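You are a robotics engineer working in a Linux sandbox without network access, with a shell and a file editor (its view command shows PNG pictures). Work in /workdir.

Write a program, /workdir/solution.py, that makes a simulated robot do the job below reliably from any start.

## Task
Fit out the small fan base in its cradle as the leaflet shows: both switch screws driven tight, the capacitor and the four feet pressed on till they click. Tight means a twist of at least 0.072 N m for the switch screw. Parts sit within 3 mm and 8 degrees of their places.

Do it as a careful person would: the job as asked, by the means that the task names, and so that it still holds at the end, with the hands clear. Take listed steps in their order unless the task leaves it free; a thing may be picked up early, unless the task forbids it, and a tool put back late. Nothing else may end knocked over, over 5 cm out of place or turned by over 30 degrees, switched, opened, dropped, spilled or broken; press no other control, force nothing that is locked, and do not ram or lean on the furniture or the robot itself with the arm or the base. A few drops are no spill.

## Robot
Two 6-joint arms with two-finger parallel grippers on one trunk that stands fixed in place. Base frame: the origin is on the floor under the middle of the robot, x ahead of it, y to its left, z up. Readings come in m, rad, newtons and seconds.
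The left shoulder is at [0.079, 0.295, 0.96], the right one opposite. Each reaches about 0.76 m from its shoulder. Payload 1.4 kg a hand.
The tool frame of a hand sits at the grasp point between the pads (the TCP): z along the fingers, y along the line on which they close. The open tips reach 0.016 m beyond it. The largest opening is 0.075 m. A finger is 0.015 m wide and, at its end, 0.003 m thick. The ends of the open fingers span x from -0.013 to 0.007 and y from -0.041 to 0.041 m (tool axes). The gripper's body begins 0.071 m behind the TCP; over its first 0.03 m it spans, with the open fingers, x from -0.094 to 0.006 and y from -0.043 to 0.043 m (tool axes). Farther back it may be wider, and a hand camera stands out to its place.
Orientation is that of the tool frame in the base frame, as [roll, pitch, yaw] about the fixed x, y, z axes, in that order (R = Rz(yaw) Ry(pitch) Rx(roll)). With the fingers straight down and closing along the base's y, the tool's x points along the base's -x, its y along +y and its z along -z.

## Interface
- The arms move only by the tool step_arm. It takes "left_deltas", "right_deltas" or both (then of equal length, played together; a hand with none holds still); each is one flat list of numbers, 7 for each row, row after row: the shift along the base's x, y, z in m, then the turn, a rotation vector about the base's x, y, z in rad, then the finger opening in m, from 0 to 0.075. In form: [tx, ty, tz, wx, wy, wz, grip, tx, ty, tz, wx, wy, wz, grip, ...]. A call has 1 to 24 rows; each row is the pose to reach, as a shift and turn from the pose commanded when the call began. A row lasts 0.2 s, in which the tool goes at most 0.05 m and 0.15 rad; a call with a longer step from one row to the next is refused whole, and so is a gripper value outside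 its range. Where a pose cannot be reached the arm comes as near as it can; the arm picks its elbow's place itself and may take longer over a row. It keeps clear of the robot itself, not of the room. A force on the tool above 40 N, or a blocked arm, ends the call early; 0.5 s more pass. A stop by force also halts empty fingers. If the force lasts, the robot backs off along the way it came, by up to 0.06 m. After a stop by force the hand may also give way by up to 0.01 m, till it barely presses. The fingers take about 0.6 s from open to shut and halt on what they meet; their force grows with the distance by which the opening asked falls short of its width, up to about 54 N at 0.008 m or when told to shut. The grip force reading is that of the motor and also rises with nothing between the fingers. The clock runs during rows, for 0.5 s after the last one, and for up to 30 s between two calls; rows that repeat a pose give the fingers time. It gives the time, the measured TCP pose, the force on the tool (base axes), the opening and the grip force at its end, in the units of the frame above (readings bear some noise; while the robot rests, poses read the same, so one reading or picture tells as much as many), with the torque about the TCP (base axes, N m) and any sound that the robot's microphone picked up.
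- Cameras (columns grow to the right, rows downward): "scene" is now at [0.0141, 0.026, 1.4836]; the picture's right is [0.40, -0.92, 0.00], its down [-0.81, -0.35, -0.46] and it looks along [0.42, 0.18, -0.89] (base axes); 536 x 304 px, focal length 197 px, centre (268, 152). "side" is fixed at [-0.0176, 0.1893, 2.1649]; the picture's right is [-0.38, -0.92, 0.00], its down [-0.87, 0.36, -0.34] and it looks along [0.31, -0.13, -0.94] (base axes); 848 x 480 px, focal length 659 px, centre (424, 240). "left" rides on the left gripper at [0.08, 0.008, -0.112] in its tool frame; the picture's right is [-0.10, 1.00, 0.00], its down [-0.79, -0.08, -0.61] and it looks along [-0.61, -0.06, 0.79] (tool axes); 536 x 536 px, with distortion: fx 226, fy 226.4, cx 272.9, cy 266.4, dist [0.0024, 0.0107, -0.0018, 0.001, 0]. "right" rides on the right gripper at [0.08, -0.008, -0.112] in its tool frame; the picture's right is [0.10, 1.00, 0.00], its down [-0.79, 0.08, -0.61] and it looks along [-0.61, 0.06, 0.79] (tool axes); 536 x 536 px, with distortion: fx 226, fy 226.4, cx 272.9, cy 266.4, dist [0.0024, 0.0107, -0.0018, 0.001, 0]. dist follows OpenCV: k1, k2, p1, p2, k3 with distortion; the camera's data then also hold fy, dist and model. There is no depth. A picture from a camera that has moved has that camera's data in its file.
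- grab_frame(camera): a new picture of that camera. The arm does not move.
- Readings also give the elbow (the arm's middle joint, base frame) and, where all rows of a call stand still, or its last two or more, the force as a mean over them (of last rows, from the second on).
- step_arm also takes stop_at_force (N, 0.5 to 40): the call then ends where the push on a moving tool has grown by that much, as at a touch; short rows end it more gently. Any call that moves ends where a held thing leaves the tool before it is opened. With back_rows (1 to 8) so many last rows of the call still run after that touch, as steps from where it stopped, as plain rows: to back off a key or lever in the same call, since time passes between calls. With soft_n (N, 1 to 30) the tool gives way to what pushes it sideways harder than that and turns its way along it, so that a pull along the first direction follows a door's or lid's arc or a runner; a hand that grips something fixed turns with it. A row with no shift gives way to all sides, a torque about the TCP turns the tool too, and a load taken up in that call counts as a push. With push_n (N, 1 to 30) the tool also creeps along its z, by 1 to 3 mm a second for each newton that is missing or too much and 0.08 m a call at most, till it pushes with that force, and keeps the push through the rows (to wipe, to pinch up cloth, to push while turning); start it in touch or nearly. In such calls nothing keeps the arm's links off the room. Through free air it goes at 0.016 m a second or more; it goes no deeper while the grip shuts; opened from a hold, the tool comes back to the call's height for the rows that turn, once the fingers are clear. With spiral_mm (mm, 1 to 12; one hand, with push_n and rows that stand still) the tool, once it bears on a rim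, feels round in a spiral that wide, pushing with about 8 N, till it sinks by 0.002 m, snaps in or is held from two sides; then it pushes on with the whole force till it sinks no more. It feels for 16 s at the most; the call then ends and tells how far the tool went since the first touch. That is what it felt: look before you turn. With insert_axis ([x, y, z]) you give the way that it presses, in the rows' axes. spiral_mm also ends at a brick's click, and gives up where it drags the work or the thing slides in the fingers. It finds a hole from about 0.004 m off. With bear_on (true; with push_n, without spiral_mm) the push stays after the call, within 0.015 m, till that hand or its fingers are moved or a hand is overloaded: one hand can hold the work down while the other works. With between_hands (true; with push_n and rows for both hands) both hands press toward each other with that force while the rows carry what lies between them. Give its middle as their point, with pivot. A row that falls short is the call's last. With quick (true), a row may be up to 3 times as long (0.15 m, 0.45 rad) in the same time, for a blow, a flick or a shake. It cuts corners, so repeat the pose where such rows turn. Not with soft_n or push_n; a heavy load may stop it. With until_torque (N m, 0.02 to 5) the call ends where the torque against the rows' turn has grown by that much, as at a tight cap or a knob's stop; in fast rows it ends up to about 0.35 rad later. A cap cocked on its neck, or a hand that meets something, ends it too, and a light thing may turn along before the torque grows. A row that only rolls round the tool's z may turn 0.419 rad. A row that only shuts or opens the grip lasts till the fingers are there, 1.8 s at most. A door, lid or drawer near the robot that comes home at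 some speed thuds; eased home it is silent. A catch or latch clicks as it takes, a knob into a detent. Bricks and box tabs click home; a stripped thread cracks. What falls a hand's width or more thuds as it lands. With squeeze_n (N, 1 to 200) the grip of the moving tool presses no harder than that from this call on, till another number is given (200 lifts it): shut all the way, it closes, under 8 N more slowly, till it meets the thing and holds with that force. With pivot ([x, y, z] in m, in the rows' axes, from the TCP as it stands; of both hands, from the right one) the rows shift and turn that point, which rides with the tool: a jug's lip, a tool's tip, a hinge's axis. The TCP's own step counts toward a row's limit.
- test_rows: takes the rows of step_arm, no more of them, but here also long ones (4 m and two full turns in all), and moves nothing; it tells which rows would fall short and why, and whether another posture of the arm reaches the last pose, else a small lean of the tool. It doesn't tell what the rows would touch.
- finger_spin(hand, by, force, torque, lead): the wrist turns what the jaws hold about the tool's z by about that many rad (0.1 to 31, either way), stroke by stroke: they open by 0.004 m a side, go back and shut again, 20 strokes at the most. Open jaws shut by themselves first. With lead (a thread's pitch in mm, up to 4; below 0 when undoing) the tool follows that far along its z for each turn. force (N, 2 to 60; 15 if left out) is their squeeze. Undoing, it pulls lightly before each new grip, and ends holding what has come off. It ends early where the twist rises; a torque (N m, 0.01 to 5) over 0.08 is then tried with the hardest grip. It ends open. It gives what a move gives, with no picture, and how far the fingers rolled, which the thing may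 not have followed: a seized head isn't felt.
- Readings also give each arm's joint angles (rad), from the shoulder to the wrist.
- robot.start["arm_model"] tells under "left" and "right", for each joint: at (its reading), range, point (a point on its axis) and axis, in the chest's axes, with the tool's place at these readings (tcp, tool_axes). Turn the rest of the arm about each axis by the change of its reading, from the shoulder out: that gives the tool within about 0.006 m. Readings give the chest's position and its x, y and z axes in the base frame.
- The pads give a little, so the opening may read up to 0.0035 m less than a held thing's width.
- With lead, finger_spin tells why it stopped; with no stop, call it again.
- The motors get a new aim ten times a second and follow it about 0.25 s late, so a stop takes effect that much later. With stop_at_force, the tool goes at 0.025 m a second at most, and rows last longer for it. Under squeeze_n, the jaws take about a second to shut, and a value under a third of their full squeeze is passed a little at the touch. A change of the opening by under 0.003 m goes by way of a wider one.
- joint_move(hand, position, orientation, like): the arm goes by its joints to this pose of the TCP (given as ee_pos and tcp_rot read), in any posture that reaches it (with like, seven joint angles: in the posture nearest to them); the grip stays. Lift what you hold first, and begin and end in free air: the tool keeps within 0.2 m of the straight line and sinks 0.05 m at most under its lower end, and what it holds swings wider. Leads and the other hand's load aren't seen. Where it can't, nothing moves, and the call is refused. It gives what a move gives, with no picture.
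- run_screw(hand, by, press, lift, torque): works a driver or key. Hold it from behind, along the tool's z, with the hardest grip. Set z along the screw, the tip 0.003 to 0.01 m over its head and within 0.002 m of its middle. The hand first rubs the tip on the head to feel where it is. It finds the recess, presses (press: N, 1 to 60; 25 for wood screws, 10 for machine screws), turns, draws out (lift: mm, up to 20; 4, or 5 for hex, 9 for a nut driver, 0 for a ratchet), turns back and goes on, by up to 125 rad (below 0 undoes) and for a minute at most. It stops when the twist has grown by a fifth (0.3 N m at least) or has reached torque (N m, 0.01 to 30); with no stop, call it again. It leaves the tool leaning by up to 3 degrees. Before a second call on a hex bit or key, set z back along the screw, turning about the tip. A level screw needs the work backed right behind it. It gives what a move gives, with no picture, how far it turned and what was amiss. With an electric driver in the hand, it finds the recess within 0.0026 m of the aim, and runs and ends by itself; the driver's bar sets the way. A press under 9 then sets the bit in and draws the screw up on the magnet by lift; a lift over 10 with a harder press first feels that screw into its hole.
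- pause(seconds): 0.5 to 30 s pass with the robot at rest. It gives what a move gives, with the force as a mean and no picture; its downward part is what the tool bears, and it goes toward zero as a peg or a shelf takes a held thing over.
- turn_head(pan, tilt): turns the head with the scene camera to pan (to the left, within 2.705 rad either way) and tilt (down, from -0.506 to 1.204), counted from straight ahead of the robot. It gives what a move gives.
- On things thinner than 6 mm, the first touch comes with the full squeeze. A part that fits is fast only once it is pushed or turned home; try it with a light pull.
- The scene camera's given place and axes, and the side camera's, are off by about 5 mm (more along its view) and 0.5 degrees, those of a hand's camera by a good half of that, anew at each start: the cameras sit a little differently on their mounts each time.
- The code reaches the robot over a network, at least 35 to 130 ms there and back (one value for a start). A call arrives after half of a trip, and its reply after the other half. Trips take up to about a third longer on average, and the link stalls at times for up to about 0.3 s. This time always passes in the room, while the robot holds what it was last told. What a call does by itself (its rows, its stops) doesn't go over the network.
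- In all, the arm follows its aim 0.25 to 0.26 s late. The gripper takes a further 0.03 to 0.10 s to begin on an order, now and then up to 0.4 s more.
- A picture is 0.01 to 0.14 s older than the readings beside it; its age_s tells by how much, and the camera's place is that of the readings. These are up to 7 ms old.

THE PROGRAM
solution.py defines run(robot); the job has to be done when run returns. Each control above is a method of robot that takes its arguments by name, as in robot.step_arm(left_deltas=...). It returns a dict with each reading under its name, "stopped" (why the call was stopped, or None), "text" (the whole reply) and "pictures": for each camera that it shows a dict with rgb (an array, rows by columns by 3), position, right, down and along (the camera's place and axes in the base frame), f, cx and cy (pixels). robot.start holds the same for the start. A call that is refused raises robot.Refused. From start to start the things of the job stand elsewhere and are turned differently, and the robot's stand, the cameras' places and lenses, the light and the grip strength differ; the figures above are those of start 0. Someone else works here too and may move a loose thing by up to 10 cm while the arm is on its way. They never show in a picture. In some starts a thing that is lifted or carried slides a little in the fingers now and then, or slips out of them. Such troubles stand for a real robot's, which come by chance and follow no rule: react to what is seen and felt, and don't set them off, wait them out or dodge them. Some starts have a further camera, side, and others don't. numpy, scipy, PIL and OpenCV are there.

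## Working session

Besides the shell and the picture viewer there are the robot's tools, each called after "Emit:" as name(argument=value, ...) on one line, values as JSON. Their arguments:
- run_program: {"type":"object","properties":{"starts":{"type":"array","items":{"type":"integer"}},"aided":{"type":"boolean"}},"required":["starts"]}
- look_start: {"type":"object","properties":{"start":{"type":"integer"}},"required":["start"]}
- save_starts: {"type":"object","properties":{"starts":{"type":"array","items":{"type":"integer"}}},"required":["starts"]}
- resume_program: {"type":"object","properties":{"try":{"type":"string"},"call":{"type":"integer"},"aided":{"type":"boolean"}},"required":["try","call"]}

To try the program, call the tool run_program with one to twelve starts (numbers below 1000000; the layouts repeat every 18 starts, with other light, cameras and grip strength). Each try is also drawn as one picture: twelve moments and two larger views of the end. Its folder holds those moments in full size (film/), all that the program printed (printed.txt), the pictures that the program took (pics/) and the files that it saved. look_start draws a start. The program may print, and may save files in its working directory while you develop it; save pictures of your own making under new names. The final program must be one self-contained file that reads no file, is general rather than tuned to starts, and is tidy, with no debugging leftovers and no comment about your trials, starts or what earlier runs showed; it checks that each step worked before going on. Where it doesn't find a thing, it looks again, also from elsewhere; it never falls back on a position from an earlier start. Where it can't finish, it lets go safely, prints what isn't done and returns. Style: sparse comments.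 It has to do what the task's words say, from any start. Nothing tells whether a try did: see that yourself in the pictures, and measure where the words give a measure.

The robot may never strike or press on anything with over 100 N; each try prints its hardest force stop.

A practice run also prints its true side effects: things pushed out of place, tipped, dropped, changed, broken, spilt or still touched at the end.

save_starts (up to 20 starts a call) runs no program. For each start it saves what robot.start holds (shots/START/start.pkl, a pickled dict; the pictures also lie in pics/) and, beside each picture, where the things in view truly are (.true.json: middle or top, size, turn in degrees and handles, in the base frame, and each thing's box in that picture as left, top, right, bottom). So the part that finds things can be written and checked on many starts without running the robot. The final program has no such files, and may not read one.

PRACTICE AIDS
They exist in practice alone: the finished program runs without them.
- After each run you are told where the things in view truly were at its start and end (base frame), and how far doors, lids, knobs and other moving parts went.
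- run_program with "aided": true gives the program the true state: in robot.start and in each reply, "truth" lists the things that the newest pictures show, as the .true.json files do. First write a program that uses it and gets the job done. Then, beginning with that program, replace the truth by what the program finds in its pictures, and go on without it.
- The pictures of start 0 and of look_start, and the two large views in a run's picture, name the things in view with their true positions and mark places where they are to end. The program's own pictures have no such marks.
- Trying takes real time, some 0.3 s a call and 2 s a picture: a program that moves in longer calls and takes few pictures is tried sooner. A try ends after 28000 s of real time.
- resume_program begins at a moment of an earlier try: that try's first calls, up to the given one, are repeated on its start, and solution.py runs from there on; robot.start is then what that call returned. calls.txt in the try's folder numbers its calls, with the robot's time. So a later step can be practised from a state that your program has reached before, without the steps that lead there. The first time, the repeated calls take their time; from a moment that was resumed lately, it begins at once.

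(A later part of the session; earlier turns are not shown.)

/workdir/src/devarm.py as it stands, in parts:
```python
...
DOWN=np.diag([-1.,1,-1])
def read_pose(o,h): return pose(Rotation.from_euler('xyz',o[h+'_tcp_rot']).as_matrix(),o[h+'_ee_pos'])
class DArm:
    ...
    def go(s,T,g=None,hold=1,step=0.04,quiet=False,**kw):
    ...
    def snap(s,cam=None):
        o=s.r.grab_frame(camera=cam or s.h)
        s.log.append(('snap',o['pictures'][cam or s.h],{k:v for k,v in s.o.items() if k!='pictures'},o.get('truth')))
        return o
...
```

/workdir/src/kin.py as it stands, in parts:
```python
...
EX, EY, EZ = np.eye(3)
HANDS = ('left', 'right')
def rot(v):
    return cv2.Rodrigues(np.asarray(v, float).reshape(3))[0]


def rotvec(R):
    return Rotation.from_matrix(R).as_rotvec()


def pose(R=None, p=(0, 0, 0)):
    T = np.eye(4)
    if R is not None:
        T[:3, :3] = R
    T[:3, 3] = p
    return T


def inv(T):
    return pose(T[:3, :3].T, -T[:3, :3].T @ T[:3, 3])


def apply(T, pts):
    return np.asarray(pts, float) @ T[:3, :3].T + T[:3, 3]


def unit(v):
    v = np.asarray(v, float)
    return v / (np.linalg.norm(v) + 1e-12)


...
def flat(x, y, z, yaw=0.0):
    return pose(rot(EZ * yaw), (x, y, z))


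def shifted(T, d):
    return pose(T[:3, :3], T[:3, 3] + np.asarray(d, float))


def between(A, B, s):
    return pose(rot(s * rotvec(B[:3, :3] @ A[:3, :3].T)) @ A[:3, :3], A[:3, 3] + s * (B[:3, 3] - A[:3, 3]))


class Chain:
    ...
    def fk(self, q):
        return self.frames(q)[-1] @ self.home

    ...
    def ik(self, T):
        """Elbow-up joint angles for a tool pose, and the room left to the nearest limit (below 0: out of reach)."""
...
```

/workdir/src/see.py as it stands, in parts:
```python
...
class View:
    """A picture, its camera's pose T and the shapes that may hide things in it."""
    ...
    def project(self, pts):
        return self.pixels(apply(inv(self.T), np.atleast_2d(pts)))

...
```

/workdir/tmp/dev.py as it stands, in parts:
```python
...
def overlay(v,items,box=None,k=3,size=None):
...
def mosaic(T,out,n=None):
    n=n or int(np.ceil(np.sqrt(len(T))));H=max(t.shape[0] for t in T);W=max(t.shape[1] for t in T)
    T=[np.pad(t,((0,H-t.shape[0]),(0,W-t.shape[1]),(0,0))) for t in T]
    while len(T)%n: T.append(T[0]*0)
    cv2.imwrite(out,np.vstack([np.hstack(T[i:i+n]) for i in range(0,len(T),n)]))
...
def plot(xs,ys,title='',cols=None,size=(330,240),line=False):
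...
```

View /workdir/tmp/a.png

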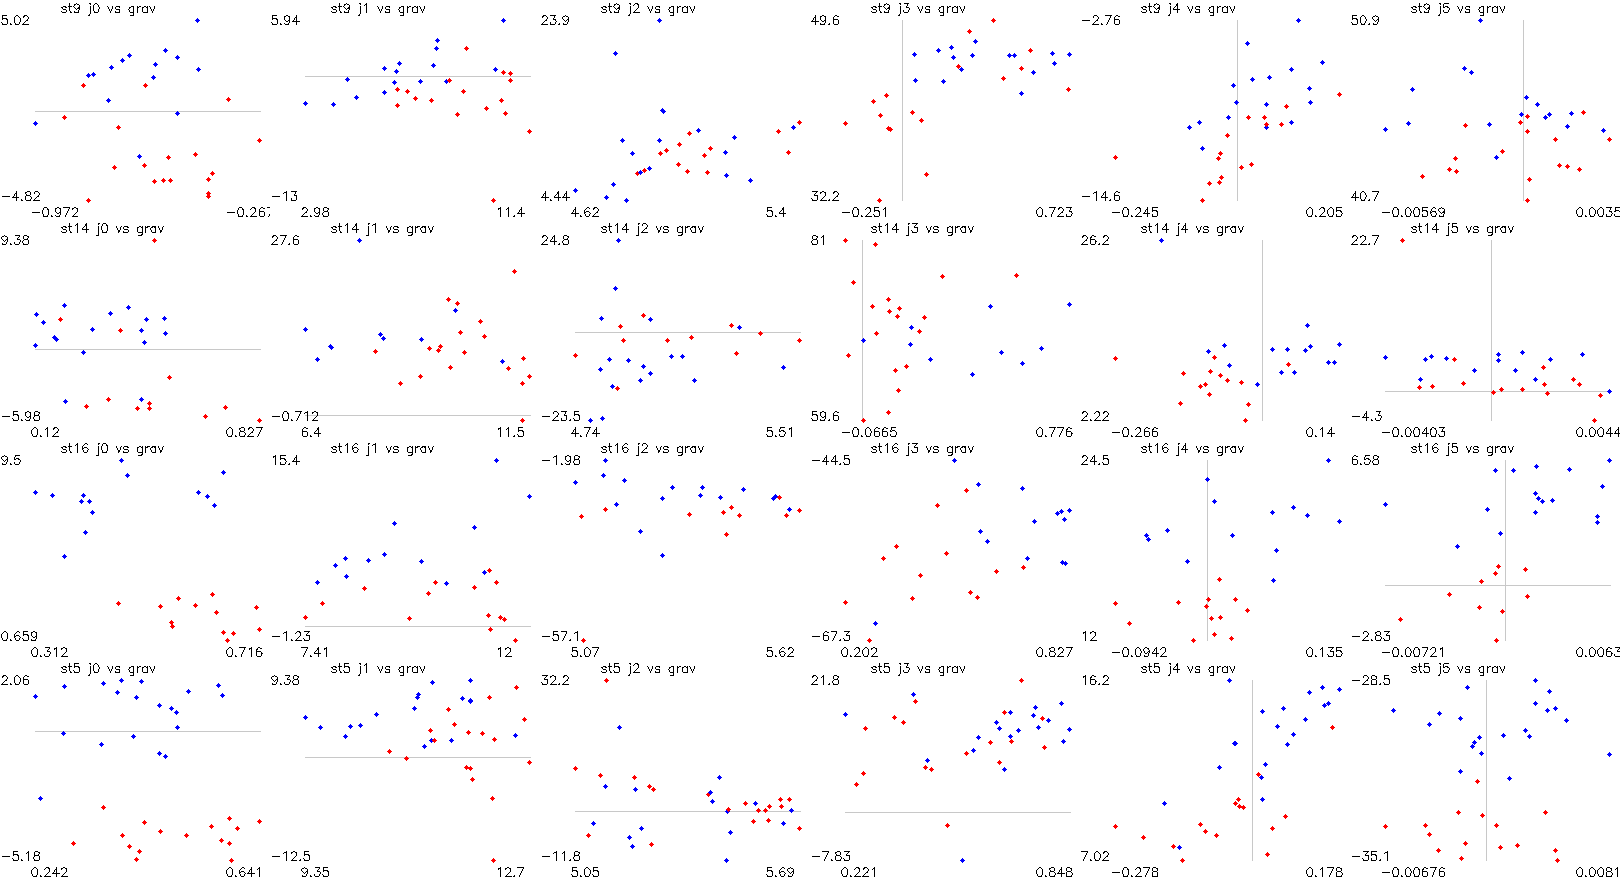

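```bash
cd /workdir; cat > tmp/e.py <<'E'
BASES={9:(0.371,0.499,45),14:(0.468,0.133,0),5:(0.615,0.046,0),16:(0.512,0.035,0),3:(0.525,0.133,0),2:(0.442,0.428,45)}
HEADS={9:0.977,14:0.244,5:-0.211,16:-0.042,3:0.272,2:0.616}
PTS=np.array([[0,0.041,0.016],[0,-0.041,0.016],[0,0,0.016],[0.1,0,-0.1],[0.07,0,-0.095],[0.03,0,-0.12],[-0.094,0.06,-0.07],[-0.094,-0.06,-0.07],[0,0.06,-0.07],[0,-0.06,-0.07],[-0.03,0.07,-0.04],[-0.03,-0.07,-0.04],[-0.044,0,-0.12],[-0.044,0,-0.17],[-0.044,0,-0.22]])
def safe(T,B):
    P=apply(inv(B)@T,PTS)
    near=(abs(P[:,0])<0.12)&(abs(P[:,1])<0.145)
    drv=np.hypot(P[:,0]-0.1,P[:,1]+0.28)<0.1
    return (P[:,2]>0.80).all() and not (near&(P[:,2]<0.855)).any() and (P[:,2]>0.74+(P[:,0]-0.12)*1.45+0.03).all() and not (drv&(P[:,2]<0.93)).any() and (apply(T,PTS)[:,0]>0.15).all()
def ok(A,T0,T,B): return all(safe(between(T0,T,k),B) and A.c.ik(between(T0,T,k))[1]>0.05 for k in np.linspace(0.05,1,14)) and np.linalg.norm(rotvec(T[:3,:3]@T0[:3,:3].T))<2.2
def view(A,B,target,dist,rng,a,steep=-0.5,g=0.075):
    for it in range(6000):
        R=rot(EZ*(a+rng.uniform(-2.3,2.3)))@rot(-EY*rng.uniform(-0.1,1.0))@rot(EX*rng.normal(0,0.15))@DOWN
        d=R@unit([-rng.uniform(-0.05,0.45),rng.uniform(-0.5,0.5),1])
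        if d[2]>steep: continue
        p=np.array(target)-d*rng.uniform(*dist)*(1+it/3000)
        T=pose(R,p-R@np.array([0.08,0,-0.112]))
        if not safe(T,B) or A.c.ik(T)[1]<0.05: continue
        U0,U1=shifted(A.cmd,(0,0,max(0,0.9-A.cmd[2,3]))),shifted(T,(0,0,max(0,0.9-T[2,3])))
        if ok(A,A.cmd,T,B): way=[T]
        elif ok(A,A.cmd,U0,B) and ok(A,U0,U1,B) and ok(A,U1,T,B): way=[U0,U1,T]
        else: continue
        for W in way: A.go(W,quiet=True,hold=2,g=g)
        A.snap();return True
    print('no view',target)
FR=np.array([9,30,18,16,16,12])*1e-3
def joints(A,qs,**kw):
    rows=[]
    for q in qs:
        T=A.c.fk(q);rows+=list(T[:3,3]-A.cmd[:3,3])+list(rotvec(T[:3,:3]@A.cmd[:3,:3].T))+[A.g]
    o=A.r.step_arm(**{A.h+'_deltas':[float(x) for x in rows]},**kw);A.cmd=T;A.o=o
    return A.c.ik(read_pose(o,A.h))[0]
def run(robot):
    s=min(HEADS,key=lambda k:abs(HEADS[k]-robot.start['head pan, tilt'][0]))
    x,y,a=BASES[s];a=math.radians(a);B=flat(x,y,0,a)
    rng=np.random.default_rng(s)
    arms={h:DArm(robot,h) for h in HANDS};L,Rr=arms['left'],arms['right']
    def park(A): A.go(pose(rot(EZ*0.5*A.c.side)@DOWN,(0.27,0.42*A.c.side,1.0)),quiet=True)
    for A in arms.values():
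        A.go(pose(A.cmd[:3,:3],(A.cmd[0,3],A.cmd[1,3],0.99)),quiet=True);park(A)
    extra=[]
    if s in(9,14,2):
        for i in range(10): L.log.append(('tag','base'));view(L,B,apply(B,(0,0,0.79)),(0.17,0.28),rng,a,-0.7)
        things=[(t['name'],t['centre']) for t in robot.start['truth']]
        seen={}
        for n,c in things+[('driver',apply(B,(0.1,-0.28,0.83))),('block',apply(B,(-0.035,-0.225,0.76)))]:
            if np.hypot(c[0]-0.06,c[1]-0.3)>0.62 or seen.get(n,0)>=1 or 'fan' in n: continue
            seen[n]=1
            for i in range(2 if 'key' in n else 4):
                L.log.append(('tag',n,c));view(L,B,c,(0.15,0.19) if n in('driver','vented base plate','block') else (0.08,0.11),rng,a)
    if s==16:
        for i in range(16):
            for it in range(100000):
                TL=pose(rot(EZ*rng.uniform(-2,1))@rot(-EY*rng.uniform(0,1.3))@rot(EZ*rng.uniform(-1.5,1.5))@DOWN,(rng.uniform(0.3,0.45),rng.uniform(-0.1,0.1),rng.uniform(0.92,1.0)))
                want=[[0,1,0],[0,-1,0],[0,0,1],[-1,0,0.3],[0.3,1,0.4],[0.3,-1,0.4],[-0.5,1,0.5],[1,0,0.7]][i%8]
                d=-TL[:3,:3]@unit(np.array(want)+rng.normal(0,0.12,3))
                R=rot(EZ*rng.uniform(-1,2))@rot(-EY*rng.uniform(0,1.5))@rot(EZ*rng.uniform(-1.5,1.5))@DOWN
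                dt=R.T@d
                if dt[2]<0.75 or dt[0]>0.1 or dt[0]<-0.35: continue
                p=apply(TL,(-0.02,0,-0.02))-d*rng.uniform(0.15,0.2)
                TR=pose(R,p-R@np.array([0.08,0,-0.112]))
                if not(safe(TL,B) and safe(TR,B)) or min(L.c.ik(TL)[1],Rr.c.ik(TR)[1])<0.05: continue
                if np.linalg.norm(apply(TL,PTS)[:,None]-apply(TR,PTS),axis=2).min()<0.075: continue
                WR=shifted(TR,(0,-0.15,0))
                if Rr.c.ik(WR)[1]<0.05 or not ok(L,L.cmd,TL,B) or not ok(Rr,Rr.cmd,WR,B) or not ok(Rr,WR,TR,B): continue
                if min(np.linalg.norm(apply(TL,PTS)[:,None]-apply(between(WR,TR,k),PTS),axis=2).min() for k in (0.3,0.6,0.8))<0.07: continue
                break
            else: print('none',i);continue
            Rr.go(WR,quiet=True);L.go(TL,quiet=True,g=0.04 if i<8 else 0.015);Rr.go(TR,quiet=True,hold=2);Rr.snap();L.o=Rr.o;L.snap();Rr.go(WR,quiet=True)
    if s==3:
        T0=pose(rot(-EY*0.35)@DOWN,(0.5,0.13,0.87));q0=L.c.ik(T0)[0]
        L.go(T0,quiet=True);qm=joints(L,[q0]*2)
        for name in ('ff','decay12','decay20','decay2row','const'):
            for i in range(10):
                qt=q0+rng.normal(0,0.012,6)
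                if name=='ff': qs=[qt+FR*np.sign(qt-qm)]*3
                sg=np.array([1,1,-1,1,1,1])
                if name=='decay12': qs=[qt+FR*sg*k*(-1)**j for j,k in enumerate(np.linspace(2.0,0.8,12))]+[qt]
                if name=='decay20': qs=[qt+FR*sg*k*(-1)**j for j,k in enumerate(np.linspace(2.5,0.8,22))]+[qt]
                if name=='decay2row': qs=[qt+FR*sg*k*(-1)**j for j,k in enumerate(np.linspace(1.5,0.8,11)) for _ in (0,1)]+[qt]
                if name=='const': qs=[qt+FR*sg*1.6*(-1)**j for j in range(12)]+[qt]
                qm=joints(L,qs);e=(L.c.fk(qm)-L.c.fk(qt))[:3,3]
                extra.append((name,qt,qm,e,L.o['left_wrist_force'],L.o['t']))
                if name in('decay20','ff'): L.snap()
        for j in range(6):
            qm=joints(L,[q0+FR*sg*k*(-1)**j for j,k in enumerate(np.linspace(2.5,0.8,22))]+[q0])
            for k in list(np.arange(0.6,1.9,0.1))+[0]+list(-np.arange(0.0,1.3,0.1)):
                qc=q0+np.eye(6)[j]*FR*k;qm=joints(L,[qc]);extra.append(('ramp',j,qc,qm,L.o['left_wrist_force'],L.o['left_ft_torque']))
    pickle.dump((robot.start,{h:A.log for h,A in arms.items()},extra),open('log.pkl','wb'))
E
cat src/kin.py src/devarm.py tmp/e.py > solution.py
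```

```text
(no output)
```

Emit:
run_program(starts=[9,14,2,16,3], aided=true)

```text
start 9: the program ran to its end; ended at 205 s after 158 calls; force stops 0; side effects: none; picture: runs/006_start9/film.png
truly, at the start (base frame, m): red piano key middle [0.372, 0.319, 0.753], turned 9.0 degrees; white piano key middle [0.242, 0.302, 0.753], turned -16.0 degrees; yellow piano key middle [0.326, 0.398, 0.753], turned 47.0 degrees; blue piano key middle [0.21, 0.444, 0.753], turned 174.0 degrees; piano switch middle [0.28, 0.371, 0.751], turned -52.0 degrees; ballast weight middle [0.555, 0.428, 0.749], turned -49.0 degrees; terminal block middle [0.512, 0.459, 0.747], turned 48.0 degrees; cord grommet middle [0.137, 0.526, 0.748], turned 132.0 degrees; vented base plate middle [0.174, 0.73, 0.756], turned 16.0 degrees; switch screw middle [0.395, 0.263, 0.748], turned 43.0 degrees; run capacitor middle [0.412, 0.174, 0.753], turned -153.0 degrees; push-in foot middle [0.337, 0.237, 0.752], turned -106.0 degrees; push-in foot middle [0.507, 0.112, 0.752], turned 114.0 degrees; push-in foot middle [0.569, 0.482, 0.752], turned -174.0 degrees; push-in foot middle [0.606, 0.313, 0.752], turned 177.0 degrees; plate rest middle [0.219, 0.665, 0.746], turned -45.0 degrees
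truly, at the end (base frame, m): red piano key middle [0.372, 0.319, 0.753], turned 9.0 degrees; white piano key middle [0.242, 0.302, 0.753], turned -16.0 degrees; yellow piano key middle [0.326, 0.398, 0.753], turned 47.0 degrees; blue piano key middle [0.21, 0.444, 0.753], turned 174.0 degrees; piano switch middle [0.28, 0.371, 0.751], turned -52.0 degrees; ballast weight middle [0.555, 0.428, 0.749], turned -49.0 degrees; terminal block middle [0.512, 0.459, 0.747], turned 48.0 degrees; cord grommet middle [0.137, 0.526, 0.748], turned 132.0 degrees; vented base plate middle [0.174, 0.73, 0.756], turned 16.0 degrees; run capacitor middle [0.412, 0.174, 0.753], turned -153.0 degrees; push-in foot middle [0.337, 0.237, 0.752], turned -106.0 degrees; push-in foot middle [0.507, 0.112, 0.752], turned 114.0 degrees; push-in foot middle [0.569, 0.482, 0.752], turned -174.0 degrees; push-in foot middle [0.606, 0.313, 0.752], turned 177.0 degrees; parts block middle [0.506, 0.315, 0.75], turned -45.0 degrees; three-pin socket middle [0.594, 0.17, 0.753], turned -45.0 degrees

start 14: the program ran to its end; ended at 195 s after 144 calls; force stops 0; side effects: none; picture: runs/006_start14/film.png
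truly, at the start (base frame, m): red piano key middle [0.579, 0.264, 0.753], turned -154.0 degrees; white piano key middle [0.355, 0.165, 0.753], turned -29.0 degrees; yellow piano key middle [0.324, 0.299, 0.753], turned -48.0 degrees; blue piano key middle [0.308, 0.142, 0.753], turned 40.0 degrees; piano switch middle [0.337, 0.039, 0.751], turned -71.0 degrees; ballast weight middle [0.546, -0.032, 0.749], turned 27.0 degrees; terminal block middle [0.337, -0.217, 0.747], turned -63.0 degrees; cord grommet middle [0.264, 0.268, 0.748], turned 54.0 degrees; vented base plate middle [0.496, 0.376, 0.758], turned 0.0 degrees; switch screw middle [0.239, 0.006, 0.748], turned -137.0 degrees; switch screw middle [0.276, 0.049, 0.748], turned -97.0 degrees; run capacitor middle [0.311, -0.13, 0.753], turned 42.0 degrees; push-in foot middle [0.568, 0.202, 0.752], turned -160.0 degrees; push-in foot middle [0.537, -0.086, 0.752], turned 88.0 degrees; push-in foot middle [0.251, 0.163, 0.752], turned -59.0 degrees; push-in foot middle [0.411, 0.004, 0.752], turned 154.0 degrees
truly, at the end (base frame, m): red piano key middle [0.579, 0.264, 0.753], turned -154.0 degrees; white piano key middle [0.355, 0.165, 0.753], turned -29.0 degrees; yellow piano key middle [0.324, 0.299, 0.753], turned -48.0 degrees; blue piano key middle [0.308, 0.142, 0.753], turned 40.0 degrees; piano switch middle [0.337, 0.039, 0.751], turned -71.0 degrees; ballast weight middle [0.546, -0.032, 0.749], turned 27.0 degrees; terminal block middle [0.337, -0.217, 0.747], turned -63.0 degrees; cord grommet middle [0.264, 0.268, 0.748], turned 54.0 degrees; vented base plate middle [0.496, 0.376, 0.758], turned 0.0 degrees; switch screw middle [0.239, 0.006, 0.748], turned -137.0 degrees; switch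 screw middle [0.276, 0.049, 0.748], turned -97.0 degrees; run capacitor middle [0.311, -0.13, 0.753], turned 42.0 degrees; push-in foot middle [0.568, 0.202, 0.752], turned -160.0 degrees; push-in foot middle [0.537, -0.086, 0.752], turned 88.0 degrees; push-in foot middle [0.411, 0.004, 0.752], turned 154.0 degrees; small fan base middle [0.465, 0.14, 0.787], turned -90.0 degrees

start 2: the program ran to its end; ended at 204 s after 144 calls; force stops 0; side effects: none; picture: runs/006_start2/film.png
truly, at the start (base frame, m): red piano key middle [0.333, 0.214, 0.753], turned 179.0 degrees; white piano key middle [0.138, 0.537, 0.753], turned -44.0 degrees; yellow piano key middle [0.176, 0.432, 0.753], turned 179.0 degrees; blue piano key middle [0.303, 0.35, 0.753], turned 175.0 degrees; piano switch middle [0.402, 0.262, 0.751], turned -45.0 degrees; ballast weight middle [0.609, 0.367, 0.749], turned -165.0 degrees; terminal block middle [0.559, 0.103, 0.747], turned 112.0 degrees; cord grommet middle [0.309, 0.486, 0.748], turned 149.0 degrees; vented base plate middle [0.248, 0.639, 0.757], turned 67.0 degrees; switch screw middle [0.421, 0.134, 0.748], turned 177.0 degrees; run capacitor middle [0.506, 0.179, 0.753], turned -127.0 degrees; push-in foot middle [0.534, 0.509, 0.752], turned -157.0 degrees; push-in foot middle [0.481, 0.568, 0.752], turned -120.0 degrees; push-in foot middle [0.655, 0.331, 0.752], turned -86.0 degrees; push-in foot middle [0.488, 0.098, 0.752], turned 150.0 degrees; small fan base middle [0.442, 0.428, 0.787], turned -45.0 degrees
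truly, at the end (base frame, m): red piano key middle [0.333, 0.214, 0.753], turned 179.0 degrees; white piano key middle [0.138, 0.537, 0.753], turned -44.0 degrees; yellow piano key middle [0.176, 0.432, 0.753], turned 179.0 degrees; blue piano key middle [0.303, 0.35, 0.753], turned 175.0 degrees; piano switch middle [0.402, 0.262, 0.751], turned -45.0 degrees; ballast weight middle [0.609, 0.367, 0.749], turned -165.0 degrees; terminal block middle [0.559, 0.103, 0.747], turned 112.0 degrees; cord grommet middle [0.309, 0.486, 0.748], turned 149.0 degrees; vented base plate middle [0.248, 0.639, 0.757], turned 67.0 degrees; switch screw middle [0.503, 0.24, 0.748], turned -69.0 degrees; run capacitor middle [0.506, 0.179, 0.753], turned -127.0 degrees; push-in foot middle [0.534, 0.509, 0.752], turned -157.0 degrees; push-in foot middle [0.481, 0.568, 0.752], turned -120.0 degrees; push-in foot middle [0.655, 0.331, 0.752], turned -86.0 degrees; push-in foot middle [0.488, 0.098, 0.752], turned 150.0 degrees; parts block middle [0.576, 0.244, 0.75], turned -45.0 degrees

start 16: the program ran to its end; ended at 120 s after 64 calls; force stops 0; side effects: none; picture: runs/006_start16/film.png
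truly, at the start (base frame, m): red piano key middle [0.623, -0.05, 0.753], turned 161.0 degrees; white piano key middle [0.395, 0.244, 0.753], turned 128.0 degrees; yellow piano key middle [0.408, -0.12, 0.753], turned -40.0 degrees; blue piano key middle [0.329, 0.243, 0.753], turned 7.0 degrees; piano switch middle [0.368, -0.017, 0.751], turned 98.0 degrees; ballast weight middle [0.593, -0.16, 0.749], turned 0.0 degrees; terminal block middle [0.399, -0.217, 0.747], turned 90.0 degrees; cord grommet middle [0.444, 0.185, 0.748], turned 42.0 degrees; vented base plate middle [0.533, 0.35, 0.755], turned 82.0 degrees; switch screw middle [0.297, 0.08, 0.748], turned -16.0 degrees; switch screw middle [0.652, -0.011, 0.748], turned -101.0 degrees; run capacitor middle [0.299, 0.004, 0.753], turned -117.0 degrees; push-in foot middle [0.313, -0.08, 0.752], turned -96.0 degrees; push-in foot middle [0.401, -0.295, 0.752], turned 150.0 degrees; push-in foot middle [0.338, -0.334, 0.752], turned -114.0 degrees; push-in foot middle [0.569, -0.097, 0.752], turned 73.0 degrees
truly, at the end (base frame, m): red piano key middle [0.623, -0.05, 0.753], turned 161.0 degrees; white piano key middle [0.395, 0.244, 0.753], turned 128.0 degrees; yellow piano key middle [0.408, -0.12, 0.753], turned -40.0 degrees; blue piano key middle [0.329, 0.243, 0.753], turned 7.0 degrees; piano switch middle [0.368, -0.017, 0.751], turned 98.0 degrees; ballast weight middle [0.593, -0.16, 0.749], turned 0.0 degrees; terminal block middle [0.399, -0.217, 0.747], turned 90.0 degrees; cord grommet middle [0.444, 0.185, 0.748], turned 42.0 degrees; vented base plate middle [0.533, 0.35, 0.755], turned 82.0 degrees; switch screw middle [0.652, -0.011, 0.748], turned -101.0 degrees; run capacitor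 middle [0.299, 0.004, 0.753], turned -117.0 degrees; push-in foot middle [0.313, -0.08, 0.752], turned -96.0 degrees; push-in foot middle [0.401, -0.295, 0.752], turned 150.0 degrees; push-in foot middle [0.338, -0.334, 0.752], turned -114.0 degrees; push-in foot middle [0.569, -0.097, 0.752], turned 73.0 degrees; yellow cross screwdriver middle [0.58, -0.28, 0.811], turned -57.0 degrees
none 0
none 4
none 7
none 12
none 14
none 15

start 3: the program crashed; ended at 12 s after 9 calls; force stops 0; side effects: none; picture: runs/006_start3/film.png
truly, at the start (base frame, m): red piano key middle [0.298, 0.251, 0.753], turned 95.0 degrees; white piano key middle [0.307, 0.197, 0.753], turned -82.0 degrees; yellow piano key middle [0.325, -0.027, 0.753], turned -177.0 degrees; blue piano key middle [0.32, 0.146, 0.753], turned 89.0 degrees; piano switch middle [0.392, 0.007, 0.751], turned -81.0 degrees; ballast weight middle [0.599, -0.039, 0.749], turned -23.0 degrees; terminal block middle [0.38, -0.174, 0.747], turned 23.0 degrees; cord grommet middle [0.317, 0.407, 0.748], turned -38.0 degrees; vented base plate middle [0.493, 0.448, 0.755], turned 123.0 degrees; switch screw middle [0.324, -0.189, 0.748], turned 158.0 degrees; switch screw middle [0.542, -0.041, 0.748], turned -126.0 degrees; run capacitor middle [0.333, -0.114, 0.753], turned -46.0 degrees; push-in foot middle [0.618, 0.076, 0.752], turned 57.0 degrees; push-in foot middle [0.607, -0.105, 0.752], turned -174.0 degrees; push-in foot middle [0.318, 0.039, 0.752], turned -156.0 degrees; push-in foot middle [0.468, -0.194, 0.752], turned 149.0 degrees
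truly, at the end (base frame, m): red piano key middle [0.298, 0.251, 0.753], turned 95.0 degrees; white piano key middle [0.307, 0.197, 0.753], turned -82.0 degrees; yellow piano key middle [0.325, -0.027, 0.753], turned -177.0 degrees; blue piano key middle [0.32, 0.146, 0.753], turned 89.0 degrees; piano switch middle [0.392, 0.007, 0.751], turned -81.0 degrees; ballast weight middle [0.599, -0.039, 0.749], turned -23.0 degrees; terminal block middle [0.38, -0.174, 0.747], turned 23.0 degrees; cord grommet middle [0.317, 0.407, 0.748], turned -38.0 degrees; vented base plate middle [0.493, 0.448, 0.755], turned 123.0 degrees; switch screw middle [0.324, -0.189, 0.748], turned 158.0 degrees; switch screw middle [0.542, -0.041, 0.748], turned -126.0 degrees; run capacitor middle [0.333, -0.114, 0.753], turned -46.0 degrees; push-in foot middle [0.618, 0.076, 0.752], turned 57.0 degrees; push-in foot middle [0.607, -0.105, 0.752], turned -174.0 degrees; push-in foot middle [0.318, 0.039, 0.752], turned -156.0 degrees; push-in foot middle [0.468, -0.194, 0.752], turned 149.0 degrees
Traceback (most recent call last):
  File "solution.py", line 230, in run
    qm=joints(L,qs);e=(L.c.fk(qm)-L.c.fk(qt))[:3,3]
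  File "solution.py", line 179, in joints
    o=A.r.step_arm(**{A.h+'_deltas':[float(x) for x in rows]},**kw);A.cmd=T;A.o=o
Refused: row 1 steps farther than a row can; nothing moved
```

```bash
cd /workdir; cat > tmp/t3.py <<'E'
exec(open('/workdir/tmp/dev.py').read())
_,logs,ex=pickle.load(open('runs/006_start3/log.pkl','rb'))
for name in ('ff','decay12','decay20','decay2row','const'):
    E=[e for e in ex if e[0]==name];dq=np.array([e[2]-e[1] for e in E])*1e3;p=np.array([e[3] for e in E])*1e3
    print(name,'dq mean',dq.mean(0),'sd',dq.std(0),'pos',p.mean(0),p.std(0),'F',np.mean([e[4] for e in E],0),'dt',np.diff([e[5] for e in E]).mean())
ims=[]
for j in range(6):
    E=[e for e in ex if e[0]=='ramp' and e[1]==j];qc=np.array([e[2] for e in E]);qm=np.array([e[3] for e in E])
    ims.append(plot((qc[:,j]-qc[13,j])*1e3,(qm[:,j]-qc[13,j])*1e3,f'j{j}',line=True,size=(400,300)))
mosaic(ims,'tmp/a.png',3)
E
python3 tmp/t3.py
```

```text
Traceback (most recent call last):
  File "/workdir/tmp/t3.py", line 2, in <module>
    _,logs,ex=pickle.load(open('runs/006_start3/log.pkl','rb'))
                          ~~~~^^^^^^^^^^^^^^^^^^^^^^^^^^^^^^^^
FileNotFoundError: [Errno 2] No such file or directory: 'runs/006_start3/log.pkl'
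```

View /workdir/tmp/a.png

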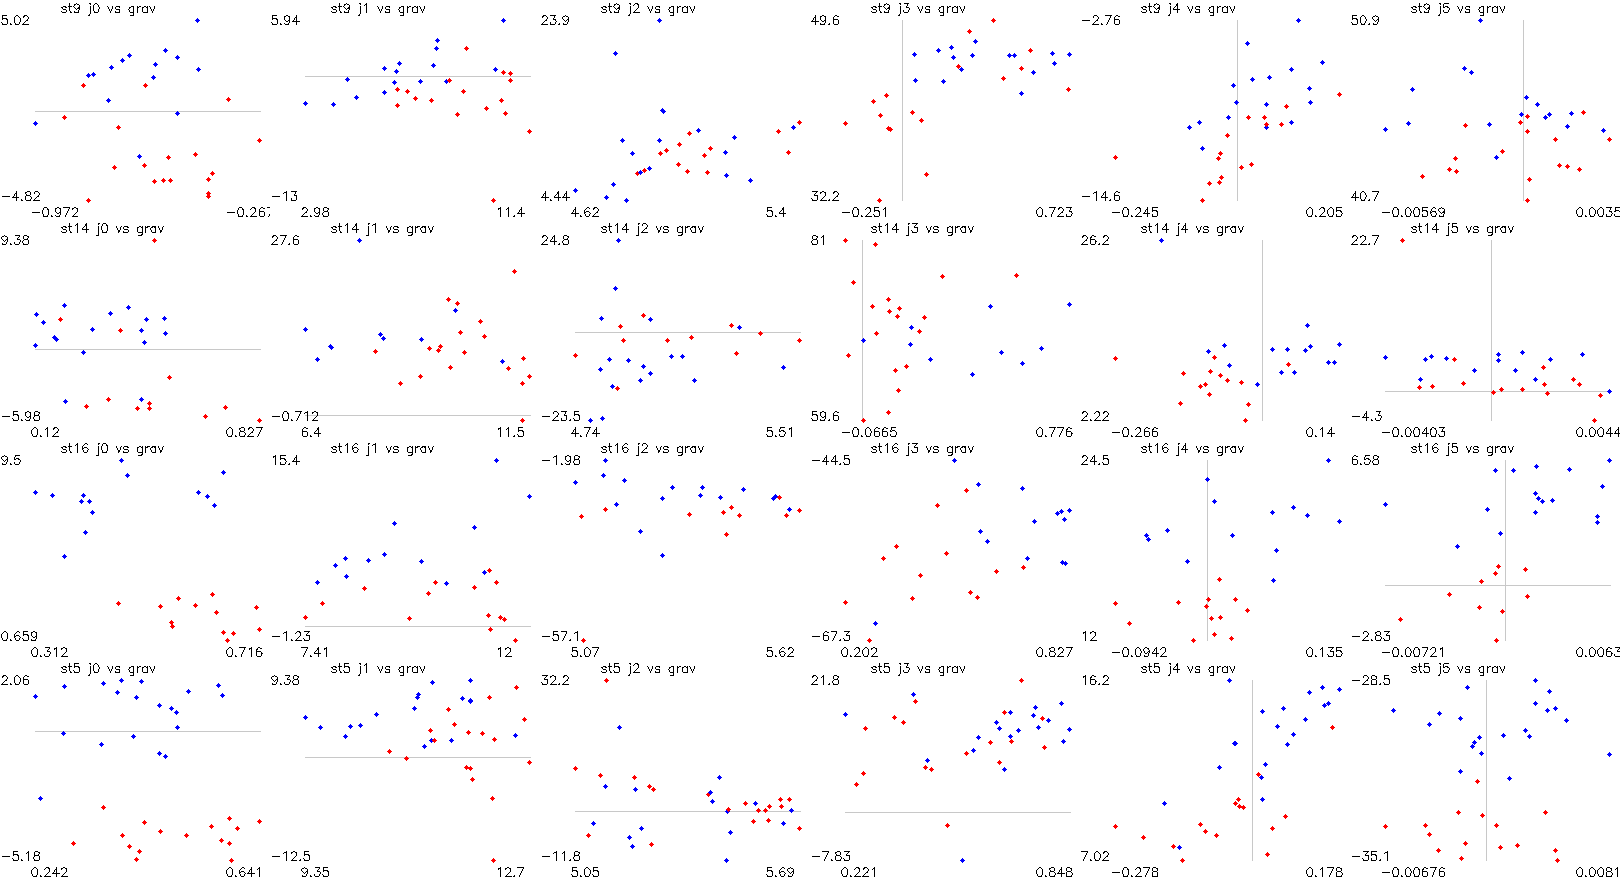

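```bash
cd /workdir; python3 - <<'E'
s=open('tmp/e.py').read()
s=s.replace("""    for q in qs:
        T=A.c.fk(q);rows+=""","""    kw['quick']=True
    for q in qs:
        T=A.c.fk(q);rows+=""")
s=s.replace("        for j in range(6):\n            qm=joints(L,[q0+FR","        for j in range(6):\n            qm=joints(L,[q0+FR")
open('tmp/e.py','w').write(s)
E
cat src/kin.py src/devarm.py tmp/e.py > solution.py
cat > tmp/t4.py <<'E'
exec(open('/workdir/tmp/dev.py').read())
ims=[]
for st in (9,14):
    _,logs,_=pickle.load(open(f'runs/006_start{st}/log.pkl','rb'))
    for e in logs['left']:
        if e[0]=='tag': tag=e
        if e[0]=='snap' and tag[1]!='base' and (st==9 or tag[1] in('switch screw','push-in foot','cord grommet','driver')) :
            v=View(e[1]);c=v.project(tag[2])[0];r=130 if tag[1] in('driver','vented base plate','block','piano switch') else 80 if 'capac' in tag[1] or 'weight' in tag[1] else 55
            ims.append(overlay(v,[],[int(c[0])-r,int(c[1])-r,int(c[0])+r,int(c[1])+r],size=270))
print(len(ims))
mosaic(ims[:30],'tmp/a.png',6);mosaic(ims[30:],'tmp/b.png',6)
_,logs,_=pickle.load(open(f'runs/006_start16/log.pkl','rb'))
mosaic([overlay(View(e[1]),[],[100,0,436,336],size=400) for e in logs['right'] if e[0]=='snap'],'tmp/c.png',4)
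E
python3 tmp/t4.py
```

```text
64
```

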